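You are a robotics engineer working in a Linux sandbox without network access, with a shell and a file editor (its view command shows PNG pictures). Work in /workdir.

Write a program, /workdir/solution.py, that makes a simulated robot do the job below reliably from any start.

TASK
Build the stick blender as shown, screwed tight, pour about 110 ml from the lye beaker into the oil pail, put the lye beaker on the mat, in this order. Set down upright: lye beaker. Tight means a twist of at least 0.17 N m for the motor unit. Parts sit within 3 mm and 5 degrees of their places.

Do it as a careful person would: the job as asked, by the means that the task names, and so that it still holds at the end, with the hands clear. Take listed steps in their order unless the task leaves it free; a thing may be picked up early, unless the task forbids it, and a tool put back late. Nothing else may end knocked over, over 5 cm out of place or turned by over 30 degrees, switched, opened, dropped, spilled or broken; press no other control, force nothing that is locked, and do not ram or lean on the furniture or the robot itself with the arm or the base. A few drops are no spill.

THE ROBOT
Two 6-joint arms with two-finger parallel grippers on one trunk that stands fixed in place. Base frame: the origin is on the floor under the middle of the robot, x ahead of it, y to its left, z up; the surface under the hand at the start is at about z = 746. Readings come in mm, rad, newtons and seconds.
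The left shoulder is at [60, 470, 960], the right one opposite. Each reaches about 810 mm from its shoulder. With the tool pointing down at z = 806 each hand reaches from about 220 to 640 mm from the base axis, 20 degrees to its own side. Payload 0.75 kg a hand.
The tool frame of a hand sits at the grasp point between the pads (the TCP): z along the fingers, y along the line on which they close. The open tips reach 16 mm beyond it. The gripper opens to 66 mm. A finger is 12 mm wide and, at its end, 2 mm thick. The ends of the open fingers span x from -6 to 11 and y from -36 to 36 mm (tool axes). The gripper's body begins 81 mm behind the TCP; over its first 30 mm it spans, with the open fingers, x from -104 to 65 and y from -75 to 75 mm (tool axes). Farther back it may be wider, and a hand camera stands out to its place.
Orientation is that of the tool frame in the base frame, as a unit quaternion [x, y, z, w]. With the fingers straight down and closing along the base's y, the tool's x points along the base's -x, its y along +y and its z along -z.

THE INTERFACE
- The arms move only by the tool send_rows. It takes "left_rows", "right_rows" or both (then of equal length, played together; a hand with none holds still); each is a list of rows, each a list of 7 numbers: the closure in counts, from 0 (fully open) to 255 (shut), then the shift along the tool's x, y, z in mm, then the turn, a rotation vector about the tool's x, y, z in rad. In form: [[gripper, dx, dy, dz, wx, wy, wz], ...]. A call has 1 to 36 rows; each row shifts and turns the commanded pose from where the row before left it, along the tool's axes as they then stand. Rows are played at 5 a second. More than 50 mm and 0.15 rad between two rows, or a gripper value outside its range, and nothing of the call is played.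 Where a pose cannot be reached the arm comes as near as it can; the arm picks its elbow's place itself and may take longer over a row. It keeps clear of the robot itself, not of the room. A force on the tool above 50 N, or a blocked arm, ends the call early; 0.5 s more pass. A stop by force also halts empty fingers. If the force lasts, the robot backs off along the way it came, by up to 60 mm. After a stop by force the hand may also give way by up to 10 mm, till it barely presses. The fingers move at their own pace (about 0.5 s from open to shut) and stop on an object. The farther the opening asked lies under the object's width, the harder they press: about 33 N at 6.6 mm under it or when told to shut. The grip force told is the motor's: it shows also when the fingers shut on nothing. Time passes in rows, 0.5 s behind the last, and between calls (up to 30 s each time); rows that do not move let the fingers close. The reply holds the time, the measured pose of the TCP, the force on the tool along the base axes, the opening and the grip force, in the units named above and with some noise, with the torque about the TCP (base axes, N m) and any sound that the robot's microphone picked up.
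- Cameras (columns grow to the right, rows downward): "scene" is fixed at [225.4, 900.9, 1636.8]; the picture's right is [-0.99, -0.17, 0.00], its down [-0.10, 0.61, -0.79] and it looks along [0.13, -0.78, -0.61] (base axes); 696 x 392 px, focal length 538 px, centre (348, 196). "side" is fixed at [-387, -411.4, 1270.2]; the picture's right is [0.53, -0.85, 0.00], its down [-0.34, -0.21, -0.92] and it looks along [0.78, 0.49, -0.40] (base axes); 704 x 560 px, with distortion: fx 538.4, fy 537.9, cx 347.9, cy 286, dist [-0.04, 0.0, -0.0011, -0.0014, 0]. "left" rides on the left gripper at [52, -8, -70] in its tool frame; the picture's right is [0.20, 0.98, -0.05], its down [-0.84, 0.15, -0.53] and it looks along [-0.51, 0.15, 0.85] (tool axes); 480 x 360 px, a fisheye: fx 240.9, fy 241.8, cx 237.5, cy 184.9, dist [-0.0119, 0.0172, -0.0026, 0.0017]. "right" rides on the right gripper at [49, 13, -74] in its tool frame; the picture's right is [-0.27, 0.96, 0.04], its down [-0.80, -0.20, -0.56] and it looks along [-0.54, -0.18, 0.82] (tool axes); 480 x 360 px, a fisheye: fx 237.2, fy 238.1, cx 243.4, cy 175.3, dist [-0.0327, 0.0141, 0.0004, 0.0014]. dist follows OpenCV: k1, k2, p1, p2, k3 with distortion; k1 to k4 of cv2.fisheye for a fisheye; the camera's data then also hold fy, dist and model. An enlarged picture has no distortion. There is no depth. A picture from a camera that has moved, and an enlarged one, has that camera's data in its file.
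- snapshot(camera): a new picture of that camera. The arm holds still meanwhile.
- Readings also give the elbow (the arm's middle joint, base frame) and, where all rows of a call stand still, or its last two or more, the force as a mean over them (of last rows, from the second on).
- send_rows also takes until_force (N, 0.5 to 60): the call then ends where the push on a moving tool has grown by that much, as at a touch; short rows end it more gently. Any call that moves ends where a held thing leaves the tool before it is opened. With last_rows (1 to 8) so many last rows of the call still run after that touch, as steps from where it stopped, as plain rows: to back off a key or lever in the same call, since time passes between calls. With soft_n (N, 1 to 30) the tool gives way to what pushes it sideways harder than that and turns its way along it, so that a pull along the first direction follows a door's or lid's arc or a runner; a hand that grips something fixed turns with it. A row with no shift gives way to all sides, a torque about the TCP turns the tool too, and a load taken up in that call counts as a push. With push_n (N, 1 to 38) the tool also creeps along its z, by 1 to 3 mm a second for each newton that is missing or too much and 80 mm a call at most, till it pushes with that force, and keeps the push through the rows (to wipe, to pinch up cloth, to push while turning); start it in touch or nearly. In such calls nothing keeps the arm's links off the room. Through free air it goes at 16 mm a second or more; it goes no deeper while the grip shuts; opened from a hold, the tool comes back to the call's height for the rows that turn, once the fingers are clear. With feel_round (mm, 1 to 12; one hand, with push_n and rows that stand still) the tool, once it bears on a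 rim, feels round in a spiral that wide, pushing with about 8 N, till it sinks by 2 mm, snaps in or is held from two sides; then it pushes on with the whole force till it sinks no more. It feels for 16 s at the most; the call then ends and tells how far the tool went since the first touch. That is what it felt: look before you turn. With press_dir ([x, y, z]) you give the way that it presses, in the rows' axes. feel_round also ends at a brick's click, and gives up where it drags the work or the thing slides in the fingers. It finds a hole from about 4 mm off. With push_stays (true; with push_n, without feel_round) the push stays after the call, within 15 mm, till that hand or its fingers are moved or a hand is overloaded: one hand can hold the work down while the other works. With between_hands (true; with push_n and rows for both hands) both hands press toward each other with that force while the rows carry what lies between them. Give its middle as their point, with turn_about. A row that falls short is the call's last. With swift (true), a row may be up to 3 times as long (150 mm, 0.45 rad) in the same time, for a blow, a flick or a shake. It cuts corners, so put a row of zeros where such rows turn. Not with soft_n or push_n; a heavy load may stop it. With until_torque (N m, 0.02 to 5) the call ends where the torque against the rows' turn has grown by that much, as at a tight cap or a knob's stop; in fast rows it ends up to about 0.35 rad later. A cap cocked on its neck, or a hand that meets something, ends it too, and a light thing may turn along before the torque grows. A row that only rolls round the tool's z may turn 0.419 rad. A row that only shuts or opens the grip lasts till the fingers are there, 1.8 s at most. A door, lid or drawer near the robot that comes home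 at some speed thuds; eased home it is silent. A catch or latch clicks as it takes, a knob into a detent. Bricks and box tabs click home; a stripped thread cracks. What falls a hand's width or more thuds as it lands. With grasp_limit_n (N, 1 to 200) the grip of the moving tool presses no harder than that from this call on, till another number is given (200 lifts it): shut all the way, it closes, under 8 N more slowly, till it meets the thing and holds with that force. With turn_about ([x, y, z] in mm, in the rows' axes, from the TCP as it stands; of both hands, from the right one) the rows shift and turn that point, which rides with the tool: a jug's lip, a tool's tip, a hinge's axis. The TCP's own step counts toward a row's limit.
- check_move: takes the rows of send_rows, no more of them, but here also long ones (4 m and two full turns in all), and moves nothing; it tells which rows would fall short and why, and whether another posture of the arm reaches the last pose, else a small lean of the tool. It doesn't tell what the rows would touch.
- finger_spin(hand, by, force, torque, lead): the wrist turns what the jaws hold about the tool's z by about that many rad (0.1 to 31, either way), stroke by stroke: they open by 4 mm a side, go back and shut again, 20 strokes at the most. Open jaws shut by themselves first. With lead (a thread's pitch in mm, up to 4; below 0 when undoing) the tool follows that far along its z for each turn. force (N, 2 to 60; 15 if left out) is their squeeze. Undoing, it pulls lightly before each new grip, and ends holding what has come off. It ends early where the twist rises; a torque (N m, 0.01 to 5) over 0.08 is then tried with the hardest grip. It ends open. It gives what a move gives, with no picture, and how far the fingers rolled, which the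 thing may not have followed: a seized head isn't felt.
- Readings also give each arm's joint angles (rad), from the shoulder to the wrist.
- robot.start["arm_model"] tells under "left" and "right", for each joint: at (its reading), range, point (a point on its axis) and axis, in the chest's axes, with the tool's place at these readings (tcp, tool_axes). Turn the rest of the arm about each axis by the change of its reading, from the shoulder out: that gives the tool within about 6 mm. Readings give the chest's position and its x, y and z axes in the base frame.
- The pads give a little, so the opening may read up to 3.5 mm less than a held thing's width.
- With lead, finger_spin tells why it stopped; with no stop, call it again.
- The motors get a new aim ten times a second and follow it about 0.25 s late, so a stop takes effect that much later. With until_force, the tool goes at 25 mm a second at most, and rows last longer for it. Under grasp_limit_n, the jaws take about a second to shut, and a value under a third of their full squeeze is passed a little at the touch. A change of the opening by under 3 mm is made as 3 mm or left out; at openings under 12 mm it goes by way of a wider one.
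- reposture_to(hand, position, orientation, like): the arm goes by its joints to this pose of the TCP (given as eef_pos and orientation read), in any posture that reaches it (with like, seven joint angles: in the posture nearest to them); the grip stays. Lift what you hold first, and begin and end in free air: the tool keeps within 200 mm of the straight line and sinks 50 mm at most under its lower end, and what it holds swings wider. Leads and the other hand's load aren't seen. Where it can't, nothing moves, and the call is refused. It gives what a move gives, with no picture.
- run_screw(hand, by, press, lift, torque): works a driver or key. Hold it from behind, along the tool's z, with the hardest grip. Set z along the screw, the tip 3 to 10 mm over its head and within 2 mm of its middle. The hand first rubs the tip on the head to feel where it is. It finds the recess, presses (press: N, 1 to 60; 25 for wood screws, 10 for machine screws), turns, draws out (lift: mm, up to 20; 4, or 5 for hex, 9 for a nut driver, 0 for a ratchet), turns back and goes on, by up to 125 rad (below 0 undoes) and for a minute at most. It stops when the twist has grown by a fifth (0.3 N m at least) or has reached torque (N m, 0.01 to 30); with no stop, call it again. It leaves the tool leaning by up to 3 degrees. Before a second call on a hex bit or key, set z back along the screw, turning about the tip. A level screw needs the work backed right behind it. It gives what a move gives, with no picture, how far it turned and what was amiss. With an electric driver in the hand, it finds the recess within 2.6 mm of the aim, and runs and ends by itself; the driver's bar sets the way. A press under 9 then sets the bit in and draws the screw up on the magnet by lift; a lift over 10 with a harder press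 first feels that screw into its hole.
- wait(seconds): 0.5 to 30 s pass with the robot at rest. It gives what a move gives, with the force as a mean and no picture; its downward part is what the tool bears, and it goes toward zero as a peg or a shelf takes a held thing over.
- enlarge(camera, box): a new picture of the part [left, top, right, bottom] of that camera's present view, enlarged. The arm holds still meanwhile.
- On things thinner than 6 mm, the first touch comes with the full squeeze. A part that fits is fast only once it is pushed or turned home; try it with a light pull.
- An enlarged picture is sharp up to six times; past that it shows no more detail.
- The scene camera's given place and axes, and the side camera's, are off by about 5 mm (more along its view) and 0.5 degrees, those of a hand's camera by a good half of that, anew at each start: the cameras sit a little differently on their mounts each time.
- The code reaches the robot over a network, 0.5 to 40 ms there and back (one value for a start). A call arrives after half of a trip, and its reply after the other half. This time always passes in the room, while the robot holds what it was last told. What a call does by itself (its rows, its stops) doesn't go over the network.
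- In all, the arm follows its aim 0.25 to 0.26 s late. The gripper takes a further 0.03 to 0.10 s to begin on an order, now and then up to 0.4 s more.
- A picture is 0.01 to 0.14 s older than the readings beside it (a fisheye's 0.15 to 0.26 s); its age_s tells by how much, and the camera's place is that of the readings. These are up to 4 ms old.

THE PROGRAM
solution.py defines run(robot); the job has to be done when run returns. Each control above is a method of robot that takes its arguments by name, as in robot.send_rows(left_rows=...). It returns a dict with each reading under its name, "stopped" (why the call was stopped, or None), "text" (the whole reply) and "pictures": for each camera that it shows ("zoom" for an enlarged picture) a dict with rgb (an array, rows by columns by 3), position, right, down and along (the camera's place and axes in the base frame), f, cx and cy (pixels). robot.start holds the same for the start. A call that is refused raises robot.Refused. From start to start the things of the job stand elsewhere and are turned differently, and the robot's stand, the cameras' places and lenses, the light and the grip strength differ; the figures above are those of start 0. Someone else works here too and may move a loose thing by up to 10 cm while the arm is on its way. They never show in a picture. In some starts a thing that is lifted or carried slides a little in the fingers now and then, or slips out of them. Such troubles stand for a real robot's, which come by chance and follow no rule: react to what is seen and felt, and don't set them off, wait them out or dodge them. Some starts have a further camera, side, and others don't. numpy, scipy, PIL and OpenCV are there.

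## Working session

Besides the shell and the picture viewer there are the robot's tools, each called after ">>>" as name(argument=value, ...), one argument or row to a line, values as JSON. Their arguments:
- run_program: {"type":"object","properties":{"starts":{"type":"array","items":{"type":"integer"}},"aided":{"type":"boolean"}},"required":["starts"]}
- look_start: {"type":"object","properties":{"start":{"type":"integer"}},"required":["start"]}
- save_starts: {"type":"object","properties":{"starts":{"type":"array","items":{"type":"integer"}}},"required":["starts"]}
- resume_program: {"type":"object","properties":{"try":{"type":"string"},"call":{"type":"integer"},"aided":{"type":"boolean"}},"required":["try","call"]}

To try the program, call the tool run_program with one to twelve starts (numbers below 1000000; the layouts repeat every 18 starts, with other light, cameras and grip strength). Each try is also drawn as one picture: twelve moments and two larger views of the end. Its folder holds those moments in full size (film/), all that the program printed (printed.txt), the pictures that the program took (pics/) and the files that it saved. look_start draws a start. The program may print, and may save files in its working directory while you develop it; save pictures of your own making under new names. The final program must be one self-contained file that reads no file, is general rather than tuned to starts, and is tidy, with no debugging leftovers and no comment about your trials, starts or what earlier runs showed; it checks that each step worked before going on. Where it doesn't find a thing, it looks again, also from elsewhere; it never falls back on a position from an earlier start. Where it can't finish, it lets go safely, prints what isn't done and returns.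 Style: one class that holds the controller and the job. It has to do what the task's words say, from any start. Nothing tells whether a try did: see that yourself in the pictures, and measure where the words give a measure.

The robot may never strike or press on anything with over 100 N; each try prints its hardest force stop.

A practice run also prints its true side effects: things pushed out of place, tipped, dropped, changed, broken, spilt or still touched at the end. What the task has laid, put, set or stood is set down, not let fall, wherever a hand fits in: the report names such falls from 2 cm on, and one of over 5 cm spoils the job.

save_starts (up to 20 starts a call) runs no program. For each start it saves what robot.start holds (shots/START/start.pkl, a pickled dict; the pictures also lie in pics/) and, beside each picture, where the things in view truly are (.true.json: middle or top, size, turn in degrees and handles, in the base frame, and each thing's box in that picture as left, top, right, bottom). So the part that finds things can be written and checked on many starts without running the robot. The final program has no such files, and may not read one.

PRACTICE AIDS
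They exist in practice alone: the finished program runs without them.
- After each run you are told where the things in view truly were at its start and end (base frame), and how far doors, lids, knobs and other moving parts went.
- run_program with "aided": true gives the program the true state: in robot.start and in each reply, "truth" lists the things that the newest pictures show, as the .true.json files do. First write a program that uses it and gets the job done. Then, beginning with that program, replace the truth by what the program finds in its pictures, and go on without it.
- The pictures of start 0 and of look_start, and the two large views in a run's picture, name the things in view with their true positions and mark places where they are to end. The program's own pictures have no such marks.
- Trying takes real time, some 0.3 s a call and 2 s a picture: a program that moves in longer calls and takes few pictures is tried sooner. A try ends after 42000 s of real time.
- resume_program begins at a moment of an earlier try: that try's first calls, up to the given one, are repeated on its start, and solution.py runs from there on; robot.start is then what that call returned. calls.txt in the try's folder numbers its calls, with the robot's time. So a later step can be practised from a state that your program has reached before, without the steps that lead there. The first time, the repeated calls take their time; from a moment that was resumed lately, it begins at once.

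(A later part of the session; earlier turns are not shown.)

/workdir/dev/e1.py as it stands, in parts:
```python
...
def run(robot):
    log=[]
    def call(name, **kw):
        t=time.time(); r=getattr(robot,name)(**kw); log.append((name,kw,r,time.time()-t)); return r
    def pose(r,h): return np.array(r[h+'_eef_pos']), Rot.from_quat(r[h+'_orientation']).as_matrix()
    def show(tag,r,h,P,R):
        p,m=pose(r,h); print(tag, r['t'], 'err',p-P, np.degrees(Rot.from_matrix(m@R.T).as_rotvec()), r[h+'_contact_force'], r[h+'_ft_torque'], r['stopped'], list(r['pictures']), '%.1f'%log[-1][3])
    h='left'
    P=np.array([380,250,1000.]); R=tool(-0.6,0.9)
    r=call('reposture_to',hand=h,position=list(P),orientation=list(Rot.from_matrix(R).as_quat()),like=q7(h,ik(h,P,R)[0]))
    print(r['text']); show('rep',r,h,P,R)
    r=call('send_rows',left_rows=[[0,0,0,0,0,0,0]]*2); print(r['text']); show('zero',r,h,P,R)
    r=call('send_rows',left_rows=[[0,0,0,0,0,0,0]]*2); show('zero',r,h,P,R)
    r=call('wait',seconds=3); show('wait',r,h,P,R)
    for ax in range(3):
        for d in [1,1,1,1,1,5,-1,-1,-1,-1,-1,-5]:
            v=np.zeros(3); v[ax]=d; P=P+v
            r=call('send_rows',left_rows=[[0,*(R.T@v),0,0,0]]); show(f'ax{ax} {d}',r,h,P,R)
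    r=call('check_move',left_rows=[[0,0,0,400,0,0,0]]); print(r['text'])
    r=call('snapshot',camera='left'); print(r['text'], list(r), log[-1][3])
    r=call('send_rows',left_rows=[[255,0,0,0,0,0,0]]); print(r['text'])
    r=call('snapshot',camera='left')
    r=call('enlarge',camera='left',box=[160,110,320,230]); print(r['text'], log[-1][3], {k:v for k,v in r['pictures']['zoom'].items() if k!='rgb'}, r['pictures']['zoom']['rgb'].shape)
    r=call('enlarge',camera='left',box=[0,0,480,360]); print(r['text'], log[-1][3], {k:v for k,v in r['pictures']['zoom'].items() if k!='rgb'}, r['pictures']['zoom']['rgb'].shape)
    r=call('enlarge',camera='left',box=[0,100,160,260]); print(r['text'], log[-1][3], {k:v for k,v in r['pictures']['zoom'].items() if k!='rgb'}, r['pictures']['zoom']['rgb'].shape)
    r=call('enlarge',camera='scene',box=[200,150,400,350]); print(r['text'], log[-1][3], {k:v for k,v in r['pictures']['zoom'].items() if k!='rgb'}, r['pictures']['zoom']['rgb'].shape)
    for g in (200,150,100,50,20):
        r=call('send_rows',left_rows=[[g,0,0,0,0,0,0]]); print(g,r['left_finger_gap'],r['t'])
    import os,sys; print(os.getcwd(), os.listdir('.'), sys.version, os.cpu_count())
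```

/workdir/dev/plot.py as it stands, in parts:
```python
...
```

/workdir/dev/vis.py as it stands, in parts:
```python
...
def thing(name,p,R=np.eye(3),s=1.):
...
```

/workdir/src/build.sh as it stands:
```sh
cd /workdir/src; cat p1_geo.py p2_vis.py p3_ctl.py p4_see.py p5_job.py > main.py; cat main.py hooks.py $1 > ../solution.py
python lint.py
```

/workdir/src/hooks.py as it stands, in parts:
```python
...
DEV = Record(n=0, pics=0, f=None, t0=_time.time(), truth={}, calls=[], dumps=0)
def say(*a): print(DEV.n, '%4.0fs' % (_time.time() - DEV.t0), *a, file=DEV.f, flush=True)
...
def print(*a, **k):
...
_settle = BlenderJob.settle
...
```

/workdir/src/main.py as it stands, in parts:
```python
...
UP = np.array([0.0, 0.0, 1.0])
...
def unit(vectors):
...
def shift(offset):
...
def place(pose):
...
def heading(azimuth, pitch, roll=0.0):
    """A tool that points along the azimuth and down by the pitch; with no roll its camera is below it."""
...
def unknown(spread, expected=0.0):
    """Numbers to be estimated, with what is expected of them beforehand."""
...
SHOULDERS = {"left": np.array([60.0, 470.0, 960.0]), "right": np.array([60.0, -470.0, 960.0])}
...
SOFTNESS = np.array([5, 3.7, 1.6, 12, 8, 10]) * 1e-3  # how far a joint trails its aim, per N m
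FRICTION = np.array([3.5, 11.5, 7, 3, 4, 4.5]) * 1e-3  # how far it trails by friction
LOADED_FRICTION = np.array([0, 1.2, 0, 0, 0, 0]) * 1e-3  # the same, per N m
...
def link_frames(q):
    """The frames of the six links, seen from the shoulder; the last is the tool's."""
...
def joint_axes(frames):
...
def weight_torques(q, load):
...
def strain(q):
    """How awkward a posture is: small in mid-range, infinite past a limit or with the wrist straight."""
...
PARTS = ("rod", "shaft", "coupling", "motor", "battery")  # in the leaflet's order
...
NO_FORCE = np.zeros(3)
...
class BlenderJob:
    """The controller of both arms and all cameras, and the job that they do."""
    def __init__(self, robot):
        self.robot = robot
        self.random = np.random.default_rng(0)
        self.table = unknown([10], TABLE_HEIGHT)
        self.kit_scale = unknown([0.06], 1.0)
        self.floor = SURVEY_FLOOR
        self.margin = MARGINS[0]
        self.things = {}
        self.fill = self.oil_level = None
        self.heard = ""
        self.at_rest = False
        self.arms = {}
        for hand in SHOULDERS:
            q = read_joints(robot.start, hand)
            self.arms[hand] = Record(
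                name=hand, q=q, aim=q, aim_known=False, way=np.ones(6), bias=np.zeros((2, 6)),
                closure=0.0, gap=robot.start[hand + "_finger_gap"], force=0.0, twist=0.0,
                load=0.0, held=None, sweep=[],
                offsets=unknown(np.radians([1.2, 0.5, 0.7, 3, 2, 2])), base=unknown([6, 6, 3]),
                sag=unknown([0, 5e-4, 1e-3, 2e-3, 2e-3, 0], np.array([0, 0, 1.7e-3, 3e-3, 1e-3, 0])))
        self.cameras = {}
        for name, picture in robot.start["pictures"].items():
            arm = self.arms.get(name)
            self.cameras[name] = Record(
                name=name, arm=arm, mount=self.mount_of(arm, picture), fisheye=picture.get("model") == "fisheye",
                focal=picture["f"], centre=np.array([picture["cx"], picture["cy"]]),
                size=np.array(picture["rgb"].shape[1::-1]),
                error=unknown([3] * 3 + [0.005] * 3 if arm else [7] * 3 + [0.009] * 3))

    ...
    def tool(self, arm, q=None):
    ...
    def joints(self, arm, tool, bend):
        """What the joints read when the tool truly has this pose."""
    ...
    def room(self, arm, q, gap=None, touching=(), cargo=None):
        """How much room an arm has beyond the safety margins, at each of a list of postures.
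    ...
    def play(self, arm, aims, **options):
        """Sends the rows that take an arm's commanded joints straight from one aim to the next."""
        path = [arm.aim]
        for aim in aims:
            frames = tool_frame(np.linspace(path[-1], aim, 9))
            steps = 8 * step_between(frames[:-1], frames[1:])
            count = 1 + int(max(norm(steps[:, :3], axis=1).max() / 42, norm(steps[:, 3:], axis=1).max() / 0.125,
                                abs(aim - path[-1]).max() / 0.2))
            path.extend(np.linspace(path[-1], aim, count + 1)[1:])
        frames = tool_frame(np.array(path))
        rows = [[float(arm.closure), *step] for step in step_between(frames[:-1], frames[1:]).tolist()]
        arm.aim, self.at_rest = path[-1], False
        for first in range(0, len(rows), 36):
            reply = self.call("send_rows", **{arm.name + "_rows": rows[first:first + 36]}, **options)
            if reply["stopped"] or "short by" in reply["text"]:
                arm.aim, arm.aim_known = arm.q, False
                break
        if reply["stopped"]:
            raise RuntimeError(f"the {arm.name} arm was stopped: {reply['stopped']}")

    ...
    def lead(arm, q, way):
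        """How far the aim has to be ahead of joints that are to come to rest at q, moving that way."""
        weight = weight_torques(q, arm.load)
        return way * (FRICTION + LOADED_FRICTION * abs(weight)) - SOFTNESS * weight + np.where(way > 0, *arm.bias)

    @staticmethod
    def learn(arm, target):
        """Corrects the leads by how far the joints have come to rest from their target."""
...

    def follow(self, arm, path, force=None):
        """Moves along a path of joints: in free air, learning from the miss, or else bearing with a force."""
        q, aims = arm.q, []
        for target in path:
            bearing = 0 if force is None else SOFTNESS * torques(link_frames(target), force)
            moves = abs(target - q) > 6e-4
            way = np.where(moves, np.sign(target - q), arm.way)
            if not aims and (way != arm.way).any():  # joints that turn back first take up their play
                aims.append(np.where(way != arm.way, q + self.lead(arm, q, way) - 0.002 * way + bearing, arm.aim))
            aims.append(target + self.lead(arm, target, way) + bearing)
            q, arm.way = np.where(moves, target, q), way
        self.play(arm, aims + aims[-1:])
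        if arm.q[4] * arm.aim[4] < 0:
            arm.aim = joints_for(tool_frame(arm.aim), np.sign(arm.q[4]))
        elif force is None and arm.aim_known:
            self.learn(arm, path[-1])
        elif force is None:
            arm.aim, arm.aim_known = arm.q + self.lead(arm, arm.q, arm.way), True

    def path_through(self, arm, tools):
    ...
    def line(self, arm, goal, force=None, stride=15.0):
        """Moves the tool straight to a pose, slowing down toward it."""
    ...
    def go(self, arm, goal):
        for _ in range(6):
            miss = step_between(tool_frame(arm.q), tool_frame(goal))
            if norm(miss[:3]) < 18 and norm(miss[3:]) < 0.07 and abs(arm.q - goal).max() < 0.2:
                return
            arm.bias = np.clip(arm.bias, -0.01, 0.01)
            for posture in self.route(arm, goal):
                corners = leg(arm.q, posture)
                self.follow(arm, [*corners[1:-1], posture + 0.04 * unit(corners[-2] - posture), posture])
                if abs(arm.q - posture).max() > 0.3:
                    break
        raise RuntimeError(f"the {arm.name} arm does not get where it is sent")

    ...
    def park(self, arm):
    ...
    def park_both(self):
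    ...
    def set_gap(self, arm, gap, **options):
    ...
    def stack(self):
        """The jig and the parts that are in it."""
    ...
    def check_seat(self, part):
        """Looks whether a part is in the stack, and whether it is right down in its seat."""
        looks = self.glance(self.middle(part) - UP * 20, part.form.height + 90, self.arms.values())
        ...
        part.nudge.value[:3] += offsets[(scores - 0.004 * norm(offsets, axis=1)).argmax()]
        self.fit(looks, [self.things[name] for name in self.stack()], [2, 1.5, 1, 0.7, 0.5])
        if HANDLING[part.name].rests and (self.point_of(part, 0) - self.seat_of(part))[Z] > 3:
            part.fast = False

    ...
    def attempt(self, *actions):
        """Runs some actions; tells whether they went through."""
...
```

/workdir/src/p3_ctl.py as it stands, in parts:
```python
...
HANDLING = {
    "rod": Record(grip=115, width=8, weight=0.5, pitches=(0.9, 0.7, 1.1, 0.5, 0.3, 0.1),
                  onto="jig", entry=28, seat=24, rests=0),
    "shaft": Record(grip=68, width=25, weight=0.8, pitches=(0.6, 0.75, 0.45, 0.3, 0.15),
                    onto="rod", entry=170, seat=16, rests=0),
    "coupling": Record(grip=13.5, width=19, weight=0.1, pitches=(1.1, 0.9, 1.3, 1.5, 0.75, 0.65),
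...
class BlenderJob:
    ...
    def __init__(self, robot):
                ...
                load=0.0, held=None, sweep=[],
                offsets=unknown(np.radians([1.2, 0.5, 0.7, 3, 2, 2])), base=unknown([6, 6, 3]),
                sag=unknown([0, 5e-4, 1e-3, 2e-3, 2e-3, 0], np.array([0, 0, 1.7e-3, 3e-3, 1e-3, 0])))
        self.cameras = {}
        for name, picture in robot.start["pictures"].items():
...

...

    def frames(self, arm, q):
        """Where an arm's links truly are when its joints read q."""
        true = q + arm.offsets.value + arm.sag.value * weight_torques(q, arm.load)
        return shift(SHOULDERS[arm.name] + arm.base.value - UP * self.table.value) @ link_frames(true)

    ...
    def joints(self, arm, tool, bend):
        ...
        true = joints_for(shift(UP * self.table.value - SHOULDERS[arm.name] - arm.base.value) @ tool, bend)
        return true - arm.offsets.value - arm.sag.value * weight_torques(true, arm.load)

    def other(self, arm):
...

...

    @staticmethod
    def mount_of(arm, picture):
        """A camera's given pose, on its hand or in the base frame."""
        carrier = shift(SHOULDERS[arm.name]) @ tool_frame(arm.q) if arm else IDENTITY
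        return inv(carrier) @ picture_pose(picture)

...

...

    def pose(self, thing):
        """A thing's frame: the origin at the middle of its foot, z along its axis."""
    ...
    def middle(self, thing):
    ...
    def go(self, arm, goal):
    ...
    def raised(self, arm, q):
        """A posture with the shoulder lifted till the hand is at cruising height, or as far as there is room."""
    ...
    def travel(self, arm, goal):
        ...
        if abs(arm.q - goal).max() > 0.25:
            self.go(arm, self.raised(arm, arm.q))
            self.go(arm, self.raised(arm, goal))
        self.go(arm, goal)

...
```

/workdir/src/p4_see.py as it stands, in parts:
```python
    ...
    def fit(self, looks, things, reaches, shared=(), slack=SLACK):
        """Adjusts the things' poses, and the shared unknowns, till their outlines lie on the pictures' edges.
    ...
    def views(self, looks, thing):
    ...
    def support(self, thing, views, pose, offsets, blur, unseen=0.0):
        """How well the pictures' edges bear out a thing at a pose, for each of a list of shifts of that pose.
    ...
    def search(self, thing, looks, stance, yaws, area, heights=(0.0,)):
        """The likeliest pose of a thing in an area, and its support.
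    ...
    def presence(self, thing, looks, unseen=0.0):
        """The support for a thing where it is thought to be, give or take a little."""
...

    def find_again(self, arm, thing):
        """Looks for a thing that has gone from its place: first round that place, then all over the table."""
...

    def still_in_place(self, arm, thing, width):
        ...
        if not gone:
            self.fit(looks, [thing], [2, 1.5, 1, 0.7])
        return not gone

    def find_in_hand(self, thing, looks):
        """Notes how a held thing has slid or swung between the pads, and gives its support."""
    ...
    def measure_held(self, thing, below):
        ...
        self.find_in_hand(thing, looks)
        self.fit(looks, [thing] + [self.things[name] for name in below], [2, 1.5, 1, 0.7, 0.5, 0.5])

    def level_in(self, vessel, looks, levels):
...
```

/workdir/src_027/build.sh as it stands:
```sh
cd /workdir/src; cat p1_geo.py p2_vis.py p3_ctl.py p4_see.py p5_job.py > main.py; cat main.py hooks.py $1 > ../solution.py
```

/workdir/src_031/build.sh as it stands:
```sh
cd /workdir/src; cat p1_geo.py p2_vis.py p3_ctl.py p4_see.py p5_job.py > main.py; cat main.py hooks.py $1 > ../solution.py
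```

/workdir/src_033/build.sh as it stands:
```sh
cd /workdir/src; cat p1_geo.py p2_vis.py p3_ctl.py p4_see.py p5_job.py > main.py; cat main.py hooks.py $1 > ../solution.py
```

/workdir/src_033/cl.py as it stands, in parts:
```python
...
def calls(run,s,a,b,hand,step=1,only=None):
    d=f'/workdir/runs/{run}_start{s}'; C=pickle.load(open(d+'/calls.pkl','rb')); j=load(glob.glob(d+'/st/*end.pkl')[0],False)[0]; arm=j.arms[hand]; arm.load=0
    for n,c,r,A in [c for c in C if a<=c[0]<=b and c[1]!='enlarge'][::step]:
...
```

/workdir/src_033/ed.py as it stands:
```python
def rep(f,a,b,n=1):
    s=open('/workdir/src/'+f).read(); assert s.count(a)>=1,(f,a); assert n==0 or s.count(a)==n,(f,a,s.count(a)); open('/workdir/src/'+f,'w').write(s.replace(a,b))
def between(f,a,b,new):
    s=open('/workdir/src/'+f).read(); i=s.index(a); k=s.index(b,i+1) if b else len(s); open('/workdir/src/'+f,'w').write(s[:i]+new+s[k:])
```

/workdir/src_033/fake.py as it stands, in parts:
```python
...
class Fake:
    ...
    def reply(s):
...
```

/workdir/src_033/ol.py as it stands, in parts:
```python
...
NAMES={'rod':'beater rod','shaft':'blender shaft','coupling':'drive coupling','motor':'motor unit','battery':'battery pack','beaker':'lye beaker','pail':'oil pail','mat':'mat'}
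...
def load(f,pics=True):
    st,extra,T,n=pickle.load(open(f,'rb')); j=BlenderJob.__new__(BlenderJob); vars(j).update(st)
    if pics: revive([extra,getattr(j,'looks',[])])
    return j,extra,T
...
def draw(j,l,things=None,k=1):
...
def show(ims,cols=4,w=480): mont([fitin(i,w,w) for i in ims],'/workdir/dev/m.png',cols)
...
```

```bash
cd /workdir; grep -l reposture_to runs/*/calls.txt | tr '\n' ' '; grep -h 'left the tool' runs/037_start59/log.txt | head -1 | cut -c1-400; cd src; rm -f ../dev/m.png; cat > t.py <<'E'
from ol import *
j,(t,L),T=load(glob.glob('/workdir/runs/037_start38/st/081*')[0])
print({h:a.q for h,a in j.arms.items()},[(l.camera.name,round(j.presence(t,[l]),2)) for l in L])
show([draw(j,l) for l in L],4,400)
E
python t.py
```

```text
runs/003_start0/calls.txt runs/004_start12/calls.txt runs/004_start15/calls.txt runs/004_start3/calls.txt runs/005_start3/calls.txt runs/006_start3/calls.txt runs/007_start3/calls.txt runs/008_start3/calls.txt runs/009_start3/calls.txt runs/010_start3/calls.txt runs/011_start3/calls.txt runs/012_start3/calls.txt runs/013_start3/calls.txt runs/014_start3/calls.txt runs/015_start3/calls.txt runs/016_start3/calls.txt runs/017_start3/calls.txt runs/018_start3/calls.txt runs/019_start3/calls.txt runs/020_start3/calls.txt runs/021_start3/calls.txt runs/022_start3/calls.txt runs/023_start3/calls.txt runs/024_start3/calls.txt 655 1166s    !! send_rows stopped in row 5 (left hand): the held thing left the tool; the commanded pose is now the measured one ['heard: thud', 'stopped in row 5 (left hand): the held thing left the tool; the commanded pose is now the measured one']
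{'left': array([-1.14,  0.31,  1.46, -2.27, -0.82,  1.92]), 'right': array([ 0.35,  0.24,  1.53,  1.22,  1.28, -0.65])} [('scene', np.float64(0.37)), ('side', np.float64(0.21)), ('left', np.float64(0.57)), ('right', np.float64(0.17))]
```

View /workdir/dev/m.png

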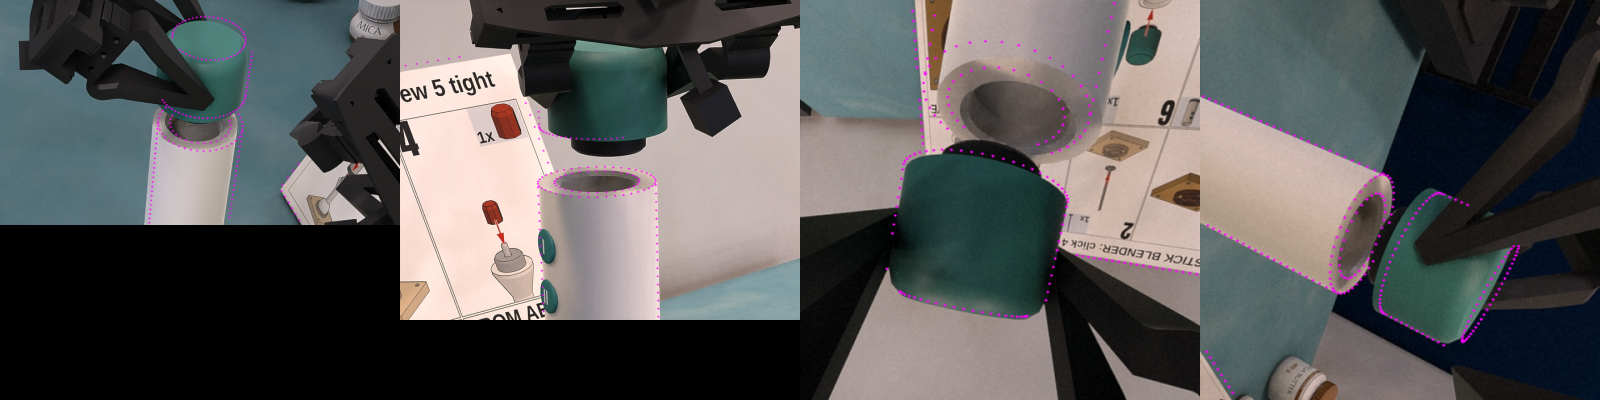

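```bash
cd /workdir/src; cat > mh.py <<'E'
from ol import *
import re
R=[]
for d in sorted(sum([glob.glob(f'/workdir/runs/{r}_start*') for r in sys.argv[1:]],[])):
    last=None
    for l in open(d+'/log.txt'):
        m=re.search(r'measure_held ([\d.]+) n=\d pad \[(.*?)\] (\w+) .*true-est \[(.*?)\].* (\d\d\d)( foot|$)',l)
        if not m or m[3]==last: continue
        last=m[3]; j,(t,L),T=load(glob.glob(d+f'/st/{m[5]}*')[0],False); e=np.array(m[4].split(),float)
        R.append((norm(e[:2]),float(m[1]),*t.holder.q[3:]))
        if norm(e[:2])>2 or t.holder.q[4]<0: print(d[-11:],m[3],t.holder.name,m[1],e,t.holder.q[3:])
R=np.array(R); print(len(R),np.percentile(R[R[:,3]>0,0],[50,90,99]))
E
python mh.py 034 037; cat > t.py <<'E'
from ol import *
for d in sorted(glob.glob('/workdir/runs/037_start*')):
    j=load(glob.glob(d+'/st/*end*')[0],False)[0]; print(d[-2:],*[np.degrees(a.offsets.value).round(1) for a in j.arms.values()],j.arms['left'].sag.value[1:5]*1e3)
E
python t.py
```

```text
034_start16 shaft left 0.24 [-1.  -1.1  0.5] [-2.38 -0.98  2.1 ]
034_start33 shaft left 0.48 [-0.3  0.3  0.3] [ 2.16 -0.97 -1.8 ]
034_start33 motor left 0.50 [-0.5 -1.   1.2] [-1.34 -1.01  1.  ]
034_start37 rod left 0.52 [-0.2  0.6 -0.5] [ 2.45 -0.94 -1.99]
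034_start37 shaft left 0.46 [-0.6  0.2 -0.9] [ 2.09 -0.9  -1.75]
034_start39 rod left 0.47 [ 0.5 -0.2  0.5] [ 2.39 -1.22 -1.52]
034_start39 motor left 0.56 [ 0.3 -0.6  0.6] [-1.57 -1.15  1.11]
034_start40 battery left 0.50 [-1.3 -1.   0.8] [-2.33 -1.04  2.05]
034_start43 rod left 0.46 [ 1.2 -0.2 -0.3] [ 2.5  -1.04 -1.92]
034_start43 shaft left 0.32 [0.9 0.4 0.8] [ 2.17 -1.06 -1.72]
034_start43 motor left 0.36 [0.2 0.5 0.3] [-1.18 -1.26  0.88]
034_start43 battery left 0.42 [1.  0.6 0.9] [-2.22 -1.11  1.87]
034_start45 shaft left 0.51 [-0.7 -0.   0.2] [ 2.21 -0.98 -1.96]
034_start45 motor left 0.54 [0.1 0.1 0. ] [-0.65 -0.6   0.52]
034_start46 motor left 0.55 [ 0.1 -0.8 -0.5] [-1.28 -1.08  0.9 ]
034_start47 rod left 0.38 [-0.  -0.6 -0.1] [-2.48 -1.27  1.53]
034_start47 motor left 0.49 [-0.3 -0.7 -0.2] [-1.87 -1.26  1.31]
034_start47 battery left 0.56 [-0.5  0.6 -0.7] [ 2.14 -1.28 -1.71]
034_start48 rod left 0.38 [ 0.3 -0.2  0.2] [ 2.52 -1.06 -1.94]
034_start48 shaft left 0.48 [ 0.1 -0.3  0.7] [ 2.18 -0.85 -1.82]
034_start48 coupling left 0.52 [0.2 0.3 0.4] [ 2.54 -1.15 -2.01]
034_start48 motor left 0.56 [ 0.1  0.2 -0.1] [-0.67 -0.71  0.55]
034_start48 battery left 0.53 [ 0.1  0.6 -0. ] [-2.25 -1.19  1.96]
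034_start50 shaft left 0.50 [-0.6 -1.8  0.2] [ 1.86 -0.74 -1.5 ]
034_start50 coupling left 0.56 [-0.6 -1.4  0.3] [ 2.35 -1.26 -1.37]
034_start50 motor left 0.50 [ 0.1 -1.1  0.3] [-1.34 -1.27  0.71]
034_start50 battery left 0.53 [-0.7 -1.6  0.1] [ 2.04 -1.2  -1.53]
037_start38 shaft left 0.39 [-0.7  0.3  1.1] [-2.15 -0.95  1.66]
037_start38 motor left 0.41 [-2.4 -2.3  1.7] [-1.39 -0.87  1.03]
037_start38 battery left 0.31 [-3.6 -3.2 -0.4] [-2.29 -0.86  1.97]
037_start43 rod left 0.45 [ 0.1 -0.5  0.4] [ 2.51 -1.03 -1.91]
037_start43 shaft left 0.43 [1.4 0.2 0.1] [ 2.18 -1.06 -1.73]
037_start43 motor left 0.55 [-0.1 -0.1  0.6] [-1.18 -1.26  0.91]
037_start43 battery left 0.52 [0.2 0.6 0.4] [ 2.25 -1.16 -1.88]
037_start51 rod left 0.50 [-0.2 -0.1  0.5] [ 2.54 -0.79 -2.16]
037_start51 shaft left 0.38 [-0.6  0.2  0.4] [ 2.16 -0.96 -1.81]
037_start51 battery left 0.49 [-1.4 -1.8  0.5] [ 0.86  1.27 -1.23]
037_start53 motor left 0.55 [-0.  -0.4 -0.4] [-0.99 -0.95  0.71]
037_start53 battery left 0.42 [-0.2  0.9  0.2] [ 2.24 -1.05 -1.83]
037_start54 shaft left 0.30 [-1.5 -1.5 -0.1] [-0.92  0.91  1.17]
037_start54 motor left 0.56 [-0.5 -1.   0.2] [-0.87 -0.87  0.64]
037_start54 battery left 0.50 [-2.3 -1.3  0.7] [ 2.35 -0.97 -2.17]
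037_start55 shaft left 0.51 [-1.4  0.3 -0.3] [ 2.1  -0.9  -1.77]
037_start56 shaft left 0.34 [ 1.1 -1.4 -0.3] [-2.15 -0.96  1.66]
037_start56 motor left 0.30 [-0.6 -1.8  1.6] [-1.57 -1.05  1.15]
037_start59 rod left 0.41 [-0.  -0.2  0.1] [-2.4  -1.07  1.68]
037_start59 shaft left 0.37 [-0.1  0.9 -1.1] [-2.08 -0.8   1.73]
037_start59 motor left 0.46 [ 0.9  0.5 -1.1] [-1.18 -1.    0.88]
037_start60 coupling left 0.31 [ 2.4 -1.1  1.6] [ 0.54  0.86 -1.68]
037_start60 rod left 0.50 [-1.   0.2  0.4] [ 2.45 -0.85 -2.02]
037_start60 shaft left 0.36 [-0.7  0.1  0.2] [ 2.07 -1.05 -1.68]
037_start62 rod left 0.47 [ 0.3 -0.3  0.7] [ 2.48 -1.25 -1.29]
037_start62 shaft left 0.46 [-0.3 -1.3  0.9] [-2.25 -1.03  1.72]
037_start62 motor left 0.54 [-0.5 -0.3  0.2] [-1.38 -1.    1.01]
113 [0.86 1.63 2.42]
16 [-1.2 -0.  -0.4  4.  -0.6 -3.7] [-0.7 -0.1 -0.   1.8  1.3  0.8] [0.34 2.25 6.78 2.04]
38 [-0.5  0.4 -0.5  3.  -0.1 -2.3] [ 1.1 -0.   0.4 -5.9 -0.2 -2.2] [ 0.04  2.15 -0.38  1.59]
43 [ 0.1  0.  -0.5 -0.9  1.9  1. ] [ 0.6  0.1 -0.5 -1.6 -0.2 -0. ] [ 0.05  1.42  3.13 -1.02]
51 [-0.   0.3 -0.5  1.3 -0.5  1. ] [ 0.   0.1 -0.2 -0.4 -1.  -0.4] [ 0.05  2.1  -2.71  2.62]
52 [-1.1  0.  -0.4  4.  -0.6 -3.9] [-0.6  0.   0.1  1.8  1.3  0.7] [0.22 1.77 6.02 0.81]
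53 [ 0.4 -0.2 -0.2 -1.6  1.2  0.4] [ 1.2 -0.  -0.  -4.6 -1.5 -2.5] [ 0.06  0.84  0.6  -2.52]
54 [-0.2  0.3 -0.4  1.6 -2.1  2. ] [-0.2  0.1 -0.2 -0.1  1.2 -1.7] [ 0.19  1.79 -7.34 -2.87]
55 [-1.   0.3 -0.7  4.2 -1.5 -0.9] [-0.6  0.1 -0.6  1.5 -1.3  3.4] [ 0.57  2.02  1.69 -1.89]
56 [-0.7  0.6 -0.5  3.1 -0.  -2.7] [ 1.1  0.1  0.3 -6.  -0.1 -2.1] [-0.19  1.72 -1.34  0.61]
59 [ 0.4 -0.3 -0.1 -2.1 -1.3 -1.1] [ 0.1  0.1 -0.  -0.5 -2.5 -0.4] [ 0.05  1.18  1.99 -1.39]
60 [-1.   0.2 -0.2  4.3 -1.8 -0.5] [-1.  -0.1 -0.1  4.6 -2.   1.3] [ 0.3   1.1  -0.16 -4.16]
62 [ 0.8 -0.1  0.1 -2.6 -0.7 -1.6] [-0.8 -0.1  0.3  1.5  0.2  2.3] [-0.1   1.34 -8.35 -0.79]
```

```bash
cd /workdir/src; cat > e.py <<'E'
from ed import *
rep('p3_ctl.py','''                offsets=unknown(np.radians([1.2, 0.5, 0.7, 3, 2, 2])), base=unknown([6, 6, 3]),
''','''                offsets=unknown(np.radians([1.2, 0.5, 0.7, 3, 2, 2])), base=unknown([6, 6, 3]),
                drift=unknown(np.radians([0.1, 0.1, 0.1, 0.6, 0.4, 0.3])),  # further offsets, near the present posture
''')
rep('p3_ctl.py','''        true = q + arm.offsets.value + arm.sag.value * weight_torques(q, arm.load)
''','''        true = q + self.misreading(arm, q)
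''')
rep('p3_ctl.py','''        return true - arm.offsets.value - arm.sag.value * weight_torques(true, arm.load)
''','''        return true - self.misreading(arm, true)
''')
rep('p3_ctl.py','''    def frames(self''','''    @staticmethod
    def misreading(arm, q):
        return arm.offsets.value + arm.drift.value + arm.sag.value * weight_torques(q, arm.load)

    def frames(self''')
rep('p3_ctl.py','''            self.go(arm, self.raised(arm, arm.q))
''','''            arm.drift.value[:] = 0
            self.go(arm, self.raised(arm, arm.q))
''')
rep('ol.py','''    if pics: revive''','''    for a in j.arms.values(): vars(a).setdefault('drift',unknown(np.radians([0.1, 0.1, 0.1, 0.6, 0.4, 0.3])))
    if pics: revive''')
E
python e.py; sh build.sh; cat > t.py <<'E'
from ol import *
import re,copy
R=[]
for d in sorted(glob.glob(f'/workdir/runs/{sys.argv[1]}_start*')):
    last=None
    for l in open(d+'/log.txt'):
        m=re.search(r'measure_held ([\d.]+) n=\d pad \[(.*?)\] (\w+) .*true-est \[(.*?)\].* (\d\d\d) foot',l)
        if not m or m[3]==last: continue
        last=m[3]; f=glob.glob(d+f'/st/{m[5]}*')[0]; row=[]; L0=load(f)[1][1]
        for mode in range(6):
            j,(t,L),T=load(f,False)
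            for a,b in zip(L,L0): a.colours,a.fields=b.colours,b.fields
            if mode>=4: L=[l for l in L if l.camera.name!='side']
            below=[j.things[n] for n in j.stack()]; D=[a.drift for a in j.arms.values()]
            if mode in(0,4): j.find_in_hand(t,L); j.fit(L,[t]+below,[2,1.5,1,.7,.5,.5])
            if mode==1: j.find_in_hand(t,L); j.fit(L,[t]+below,[3,2.5,2,1.5,1,.7,.5,.5],D)
            if mode in(2,5): j.find_in_hand(t,L); j.fit(L,[t]+below,[4,3,2,1.5],D); j.find_in_hand(t,L); j.fit(L,[t]+below,[2,1.5,1,.7,.5,.5],D)
            if mode==3: j.fit(L,below,[4,3,2,1.5],D); j.find_in_hand(t,L); j.fit(L,[t]+below,[3,2,1.5,1,.7,.5,.5],D)
            def err(t):
                c=T[NAMES[t.name]]['centre']; w=np.polyval(j.gauge[0],c[0]+1j*c[1]); return np.array([w.real,w.imag])-j.middle(t)[:2]
            b=j.things[HANDLING[t.name].onto]; b=j.things['shaft'] if t.name=='coupling' else b
            row.append((norm(err(t)-(err(b) if b.name!='jig' else 0)),j.support(t,j.views(L,t),j.pose(t),np.zeros((1,3)),.6)[0]))
        row=np.array(row); R.append(row)
        if row[:,0].max()>2.2: print(d[-11:],m[3],row[:,0].round(1),row[:,1],flush=True)
R=np.array(R); print(len(R),np.sqrt((R[...,0]**2).mean(0)),R[...,1].mean(0),R[...,1].min(0))
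E
(python t.py 034 >/tmp/a 2>&1 & python t.py 037 > /tmp/b 2>&1; wait; cat /tmp/a /tmp/b)
```

```text
LINT unused {'profile'}
034_start16 shaft [1.1 0.7 1.8 1.4 2.7 3. ] [0.26 0.26 0.26 0.26 0.29 0.33]
52 [0.65 0.6  0.65 0.62 0.79 0.75] [0.53 0.55 0.55 0.55 0.52 0.53] [0.26 0.26 0.26 0.26 0.29 0.33]
037_start38 motor [2.3 0.6 0.6 0.6 2.4 0.4] [0.44 0.55 0.57 0.56 0.54 0.61]
037_start38 battery [4.7 0.6 0.6 0.7 4.1 0.6] [0.34 0.61 0.6  0.48 0.36 0.62]
037_start56 motor [2.2 0.4 0.8 0.9 2.2 1.4] [0.32 0.41 0.47 0.47 0.36 0.44]
037_start60 coupling [2.4 0.3 0.3 0.3 2.7 0.5] [0.44 0.53 0.54 0.53 0.38 0.52]
61 [1.09 0.67 0.69 0.69 1.11 0.74] [0.51 0.53 0.53 0.53 0.5  0.52] [0.32 0.4  0.4  0.4  0.31 0.35]
```

```bash
cd /workdir/src; cat > t.py <<'E'
from ol import *
import re
for d in sys.argv[1:]:
    d='/workdir/runs/'+d.replace('/','_start'); C=pickle.load(open(d+'/calls.pkl','rb'))
    cuts=[int(l.split()[0]) for l in open(d+'/log.txt') if 'left hand' in l and '!!' in l]
    rows=[]; prev=None
    for n,c,r,A in C:
        q,aim=A['left']
        if c=='send_rows' and prev is not None and abs(q-prev).min()>.02 and r['left_finger_gap']>62 and r['left_gripper_force']<1 and abs(q-aim).max()<.15 and n>14 and n not in cuts:
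            way=np.sign(q-prev); W=weight_torques(q,0); fr=link_frames(q); ax=joint_axes(fr); p0=np.array([350,-300,0.]); J=np.hstack([np.cross(ax,p0-place(fr)),ax]).T
            seg=np.searchsorted(cuts,n); E=np.zeros((6,6*len(cuts)+6)); E[:,6*seg:6*seg+6]=inv(J)*[1,1,1,1e-3,1e-3,1e-3]
            f=way*(FRICTION+LOADED_FRICTION*abs(W))
            rows.append((np.hstack([np.diag(f),E]),aim-q+SOFTNESS*W-f))
        prev=q
    w=np.tile([1,.4,.6,1,1,1],len(rows)); A=np.vstack([r[0] for r in rows]); b=np.concatenate([r[1] for r in rows]); x=np.linalg.lstsq(A*w[:,None],b*w,rcond=1e-4)[0]
    print(d[-11:],len(rows),'fric',(1+x[:6]).round(1),'E',*x[6:].reshape(-1,6).round().astype(int),'rms',(1e3*np.sqrt((b.reshape(-1,6)**2).mean(0))).round().astype(int),(1e3*(b-A@x).reshape(-1,6).std(0)).round().astype(int))
E
python t.py 037/43 034/43 034/46 037/60 037/59 037/51 037/38 037/16 037/55 034/39 034/45
```

```text
037_start43 19 fric [1.2 1.1 1.  1.6 0.5 1.4] E [ 0  3 -4  6  6  5] [-1  7 -5 10  5  0] rms [12 10 30  9  9 16] [3 4 6 3 3 5]
034_start43 15 fric [0.6 1.1 1.  1.  0.6 0.4] E [ 0  2 -3  1  3  6] [-5 -3 -2 -3  7  1] rms [ 8  7 11  6  6  9] [4 3 3 4 2 4]
034_start46 27 fric [0.6 0.5 0.4 0.6 0.5 0.5] E [-1  4 -2  8  2 -1] rms [ 5 17 15  7  7  8] [ 3 14  7  3  4  4]
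037_start60 33 fric [0.8 1.  1.2 1.1 1.2 0.8] E [-1  4  0  2 -3  0] [ 0  2  0 12  4  5] [-4  1 -1  6  8  3] rms [ 8  7 14 10 10 10] [4 4 6 5 4 5]
037_start59 43 fric [0.7 0.7 0.9 0.7 0.3 0.5] E [ 0 -2  1 -1  1  2] [  0  -7   5 -14  -8  -4] [  1  -6   3  -6 -15  -9] rms [ 9 14 13 12  8  9] [ 3 11  6  4  4  5]
037_start51 34 fric [1.  0.9 1.1 1.6 1.2 1. ] E [-1  0  2 -2 -4 -2] rms [4 8 6 6 4 7] [3 4 4 4 4 5]
037_start38 29 fric [0.8 0.7 0.9 0.7 0.8 0.8] E [-1 -1  0 -2  2  3] rms [ 3 15 10  7  5  7] [ 2 12  7  5  4  5]
037_start16 42 fric [0.9 1.1 1.1 1.5 0.8 1. ] E [-1  0 -4  5  6 -2] rms [ 6  7  7  8  5 10] [5 4 7 5 6 7]
037_start55 27 fric [0.7 0.9 0.8 1.4 1.2 0.8] E [-1  2 -3  4  3  0] rms [6 5 8 7 5 7] [4 3 3 6 3 6]
034_start39 18 fric [1.2 0.9 0.7 1.  0.5 1. ] E [-2  3 -4  8 10 -2] [-1  3 -6  5  8  4] rms [ 5  7 19 11 10 14] [3 4 8 3 4 4]
034_start45 25 fric [1.5 0.4 0.6 1.6 0.4 1.2] E [-1  1 -2  2  2 -3] rms [ 7 22  9  6  8 10] [ 4 17  6  6  6  6]
```

```bash
cd /workdir/src; cp main.py /tmp/main_old.py; cat > e.py <<'E'
from ed import *
rep('p4_see.py','''        self.fit(looks, [thing] + [self.things[name] for name in below], [2, 1.5, 1, 0.7, 0.5, 0.5])
''','''        self.refine(looks, [thing.name, *below])
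''')
rep('p4_see.py','''            self.fit(looks, [thing], [2, 1.5, 1, 0.7])
''','''            self.refine(looks, [thing.name, "jig"])
''')
rep('p5_job.py','''        self.fit(looks, [self.things[name] for name in self.stack()], [2, 1.5, 1, 0.7, 0.5])
''','''        self.refine(looks, self.stack())
''')
rep('p4_see.py','''    def find_again(''','''    def refine(self, looks, names):
        """Fits some things, and the arms as they now stand, to new pictures."""
        drifts = [arm.drift for arm in self.arms.values()]
        self.fit(looks, [self.things[name] for name in names], [3, 2.5, 2, 1.5, 1, 0.7, 0.5, 0.5], drifts)

    def find_again(''')
# commanded pose and friction
rep('p3_ctl.py','aim=q, aim_known=False, way=np.ones(6), bias=np.zeros((2, 6)),','aim=q, aim_checks=0, way=np.ones(6), bias=np.zeros((2, 6)), stickiness=0.9,')
rep('p3_ctl.py','arm.aim, arm.aim_known = arm.q, False','arm.aim, arm.aim_checks = arm.q + (0 if reply["stopped"] else self.lead(arm, arm.q, arm.way)), 0')
rep('p3_ctl.py','''        weight = weight_torques(q, arm.load)
        return way * (FRICTION + LOADED_FRICTION * abs(weight)) - SOFTNESS * weight + np.where(way > 0, *arm.bias)
''','''        weight = weight_torques(q, arm.load)
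        friction = arm.stickiness * (FRICTION + LOADED_FRICTION * abs(weight))
        return way * friction - SOFTNESS * weight + np.where(way > 0, *arm.bias)
''')
rep('p3_ctl.py','''    def follow(''','''    @staticmethod
    def check_aim(arm, target):
        """After a long move, corrects the reckoning of the commanded pose, which is never told, and of the friction."""
        miss, friction = target - arm.q, arm.way * FRICTION
        arm.aim_checks += 1
        arm.aim = arm.aim - miss / min(arm.aim_checks, 8)
        if arm.aim_checks > 2:
            arm.stickiness = np.clip(arm.stickiness + 0.1 * (miss @ friction) / (friction @ friction), 0.4, 1.6)

    def follow(''')
rep('p3_ctl.py','''        elif force is None and arm.aim_known:
            self.learn(arm, path[-1])
        elif force is None:
            arm.aim, arm.aim_known = arm.q + self.lead(arm, arm.q, arm.way), True
''','''        elif force is None:
            self.learn(arm, path[-1])
''')
rep('p3_ctl.py','''            arm.bias = np.clip(arm.bias, -0.01, 0.01)
''','''            arm.bias = np.zeros((2, 6))
''')
rep('p3_ctl.py','''unit(corners[-2] - posture), posture])
                if abs(arm.q - posture).max() > 0.3:
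                    break
''','''unit(corners[-2] - posture), posture], NO_FORCE)
                if abs(arm.q - posture).max() > 0.28:
                    break
                self.check_aim(arm, posture)
''')
E
python e.py; cat > x1.py <<'E'
def _exp(self, first):
    self.floor = 200
    for arm in self.arms.values():
        self.park_both(); R = []; rng = np.random.default_rng(1); k = 0
        while k < 24:
            goal = shift([rng.uniform(400, 520), rng.uniform(-50, 250) * np.sign(SHOULDERS[arm.name][1]), 250]) @ heading(rng.uniform(-1.5, 1.5), rng.uniform(.3, 1.3))
            q = self.joints(arm, shift(UP * np.array([[30], [0]])) @ goal, rng.choice([1, -1]))
            if not strain(q).max() < 1 or self.room(arm, q).min() < 0: continue
            k += 1
            self.park(arm); self.go(arm, q[0]); e0 = norm(place(self.tool(arm)) - place(self.tool(arm, q[0]))); self.line(arm, shift(UP * 11) @ goal); n = DEV.n; e1 = norm(place(self.tool(arm)) - place(goal) - UP * 11)
            self.attempt(lambda: _settle(self, arm, goal)); m = DEV.n - n; self.line(arm, shift(UP * 20) @ goal); e2 = norm(place(self.tool(arm)) - place(goal) - UP * 20)
            R.append((m, e0, e1, e2))
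        say('RES', arm.name, np.mean(R[6:], 0), np.max(R[6:], 0), getattr(arm, 'stickiness', ''))
BlenderJob.run = _exp
E
sh build.sh x1.py; cp ../solution.py /tmp/sol_new.py; cat /tmp/main_old.py hooks.py x1.py > ../solution.py
```

```text
LINT unused {'profile'}
```

>>> run_program(
  starts=[43,46],
  aided=true,
)

```text
start 43: the program ran to its end; ended at 839 s after 382 calls; force stops 0; side effects: none; picture: runs/038_start43/film.png
truly, at the start (base frame, mm): beater rod middle [285.0, 263.0, 807.0], turned 43.0 degrees; blender shaft middle [498.0, 362.0, 804.0], turned 1.0 degrees; drive coupling middle [389.0, 90.0, 747.0], turned 75.0 degrees; motor unit middle [474.0, 96.0, 763.0], turned -47.0 degrees; battery pack middle [406.0, 253.0, 760.0], turned 118.0 degrees; lye beaker middle [343.0, -202.0, 785.0], turned 110.0 degrees; oil pail middle [275.0, -1.0, 785.0], turned -21.0 degrees; mat top [433.0, -373.0, 740.0], turned -92.0 degrees
truly, at the end (base frame, mm): beater rod middle [285.0, 263.0, 807.0], turned 43.0 degrees; blender shaft middle [498.0, 362.0, 804.0], turned 1.0 degrees; drive coupling middle [389.0, 90.0, 747.0], turned 75.0 degrees; motor unit middle [474.0, 96.0, 763.0], turned -47.0 degrees; battery pack middle [406.0, 253.0, 760.0], turned 118.0 degrees; lye beaker middle [343.0, -202.0, 785.0], turned 110.0 degrees; oil pail middle [275.0, -1.0, 785.0], turned -21.0 degrees; mat top [433.0, -373.0, 740.0], turned -92.0 degrees; leaflet middle [683.0, -70.0, 876.0], turned -93.0 degrees

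start 46: the program ran to its end; ended at 881 s after 403 calls; force stops 0; side effects: none; picture: runs/038_start46/film.png
truly, at the start (base frame, mm): beater rod middle [535.0, 19.0, 818.0], turned 11.0 degrees; blender shaft middle [348.0, 345.0, 815.0], turned -179.0 degrees; drive coupling middle [296.0, 68.0, 758.0], turned 47.0 degrees; motor unit middle [445.0, 463.0, 774.0], turned -63.0 degrees; battery pack middle [434.0, 187.0, 771.0], turned -54.0 degrees; lye beaker middle [298.0, -99.0, 796.0], turned 30.0 degrees; oil pail middle [478.0, -100.0, 796.0], turned -125.0 degrees; mat top [430.0, -313.0, 752.0], turned -94.0 degrees
truly, at the end (base frame, mm): beater rod middle [535.0, 19.0, 818.0], turned 11.0 degrees; blender shaft middle [348.0, 345.0, 815.0], turned -179.0 degrees; drive coupling middle [296.0, 68.0, 758.0], turned 47.0 degrees; motor unit middle [445.0, 463.0, 774.0], turned -63.0 degrees; battery pack middle [434.0, 187.0, 771.0], turned -54.0 degrees; lye beaker middle [298.0, -99.0, 796.0], turned 30.0 degrees; oil pail middle [478.0, -100.0, 796.0], turned -125.0 degrees; mat top [430.0, -313.0, 752.0], turned -94.0 degrees; leaflet middle [734.0, -26.0, 877.0], turned -93.0 degrees
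```

```bash
cp /tmp/sol_new.py /workdir/solution.py
```

```text
(no output)
```

>>> run_program(
  starts=[43,46],
  aided=true,
)

```text
start 43: the program ran to its end; ended at 816 s after 366 calls; force stops 0; side effects: none; picture: runs/039_start43/film.png
truly, at the start (base frame, mm): beater rod middle [285.0, 263.0, 807.0], turned 43.0 degrees; blender shaft middle [498.0, 362.0, 804.0], turned 1.0 degrees; drive coupling middle [389.0, 90.0, 747.0], turned 75.0 degrees; motor unit middle [474.0, 96.0, 763.0], turned -47.0 degrees; battery pack middle [406.0, 253.0, 760.0], turned 118.0 degrees; lye beaker middle [343.0, -202.0, 785.0], turned 110.0 degrees; oil pail middle [275.0, -1.0, 785.0], turned -21.0 degrees; mat top [433.0, -373.0, 740.0], turned -92.0 degrees
truly, at the end (base frame, mm): beater rod middle [285.0, 263.0, 807.0], turned 43.0 degrees; blender shaft middle [498.0, 362.0, 804.0], turned 1.0 degrees; drive coupling middle [389.0, 90.0, 747.0], turned 75.0 degrees; motor unit middle [474.0, 96.0, 763.0], turned -47.0 degrees; battery pack middle [406.0, 253.0, 760.0], turned 118.0 degrees; lye beaker middle [343.0, -202.0, 785.0], turned 110.0 degrees; oil pail middle [275.0, -1.0, 785.0], turned -21.0 degrees; mat top [433.0, -373.0, 740.0], turned -92.0 degrees; leaflet middle [683.0, -70.0, 876.0], turned -93.0 degrees

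start 46: the program ran to its end; ended at 805 s after 346 calls; force stops 0; side effects: none; picture: runs/039_start46/film.png
truly, at the start (base frame, mm): beater rod middle [535.0, 19.0, 818.0], turned 11.0 degrees; blender shaft middle [348.0, 345.0, 815.0], turned -179.0 degrees; drive coupling middle [296.0, 68.0, 758.0], turned 47.0 degrees; motor unit middle [445.0, 463.0, 774.0], turned -63.0 degrees; battery pack middle [434.0, 187.0, 771.0], turned -54.0 degrees; lye beaker middle [298.0, -99.0, 796.0], turned 30.0 degrees; oil pail middle [478.0, -100.0, 796.0], turned -125.0 degrees; mat top [430.0, -313.0, 752.0], turned -94.0 degrees
truly, at the end (base frame, mm): beater rod middle [535.0, 19.0, 818.0], turned 11.0 degrees; blender shaft middle [348.0, 345.0, 815.0], turned -179.0 degrees; drive coupling middle [296.0, 68.0, 758.0], turned 47.0 degrees; motor unit middle [445.0, 463.0, 774.0], turned -63.0 degrees; battery pack middle [434.0, 187.0, 771.0], turned -54.0 degrees; lye beaker middle [298.0, -99.0, 796.0], turned 30.0 degrees; oil pail middle [478.0, -100.0, 796.0], turned -125.0 degrees; mat top [430.0, -313.0, 752.0], turned -94.0 degrees; leaflet middle [734.0, -26.0, 877.0], turned -93.0 degrees
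```

```bash
cd /workdir/runs; for d in 038* 039*; do echo $d $(grep -c '!!' $d/log.txt); grep -v -E '!!|end cpu' $d/log.txt | cut -c1-150; done
```

```text
038_start43 0
191  248s RES left [4.17 2.83 3.09 1.76] [10.    6.44  6.35  3.09] 
382  488s RES right [3.56 2.34 2.1  2.14] [7.   5.74 3.78 5.11] 
038_start46 0
201  255s RES left [4.44 4.23 4.99 2.75] [11.    7.62 10.01  8.69] 
403  502s RES right [4.06 2.27 2.93 1.86] [8.   4.39 5.35 3.87] 
039_start43 0
185  250s RES left [4.   2.06 1.58 1.29] [9.   3.54 4.59 1.86] 1.0337246389070507
366  498s RES right [3.67 1.74 1.61 1.11] [9.   3.53 3.86 2.65] 0.938865827909464
039_start46 0
177  249s RES left [3.06 1.74 1.89 1.22] [8.   2.64 5.98 2.44] 1.0626613776766543
346  492s RES right [3.06 1.89 1.36 1.33] [9.   2.51 2.75 2.62] 0.93594507486836
```

```bash
cd /workdir/src; cat > x2.py <<'E'
_set_on = BlenderJob.set_on
DEV.dropped = set()
def _set_on2(self, arm, part):
    k = int(_os.getcwd().split('start')[-1])
    if part.name not in DEV.dropped and part.name in (PARTS[k % 3], 'motor', 'battery'):
        DEV.dropped.add(part.name); rng = np.random.default_rng(k + len(DEV.dropped))
        q = self.raised(arm, arm.q); q = (q + arm.q) / 2; q[5] += rng.uniform(-.35, .35); self.go(arm, q)
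        self.set_gap(arm, arm.gap + 7); self.set_gap(arm, 0)
        raise RuntimeError('DROPPED ' + part.name)
    return _set_on(self, arm, part)
BlenderJob.set_on = _set_on2
BlenderJob.pour_lye = BlenderJob.put_beaker_on_mat = lambda s: None
E
sh build.sh x2.py
```

```text
LINT unused {'profile'}
```

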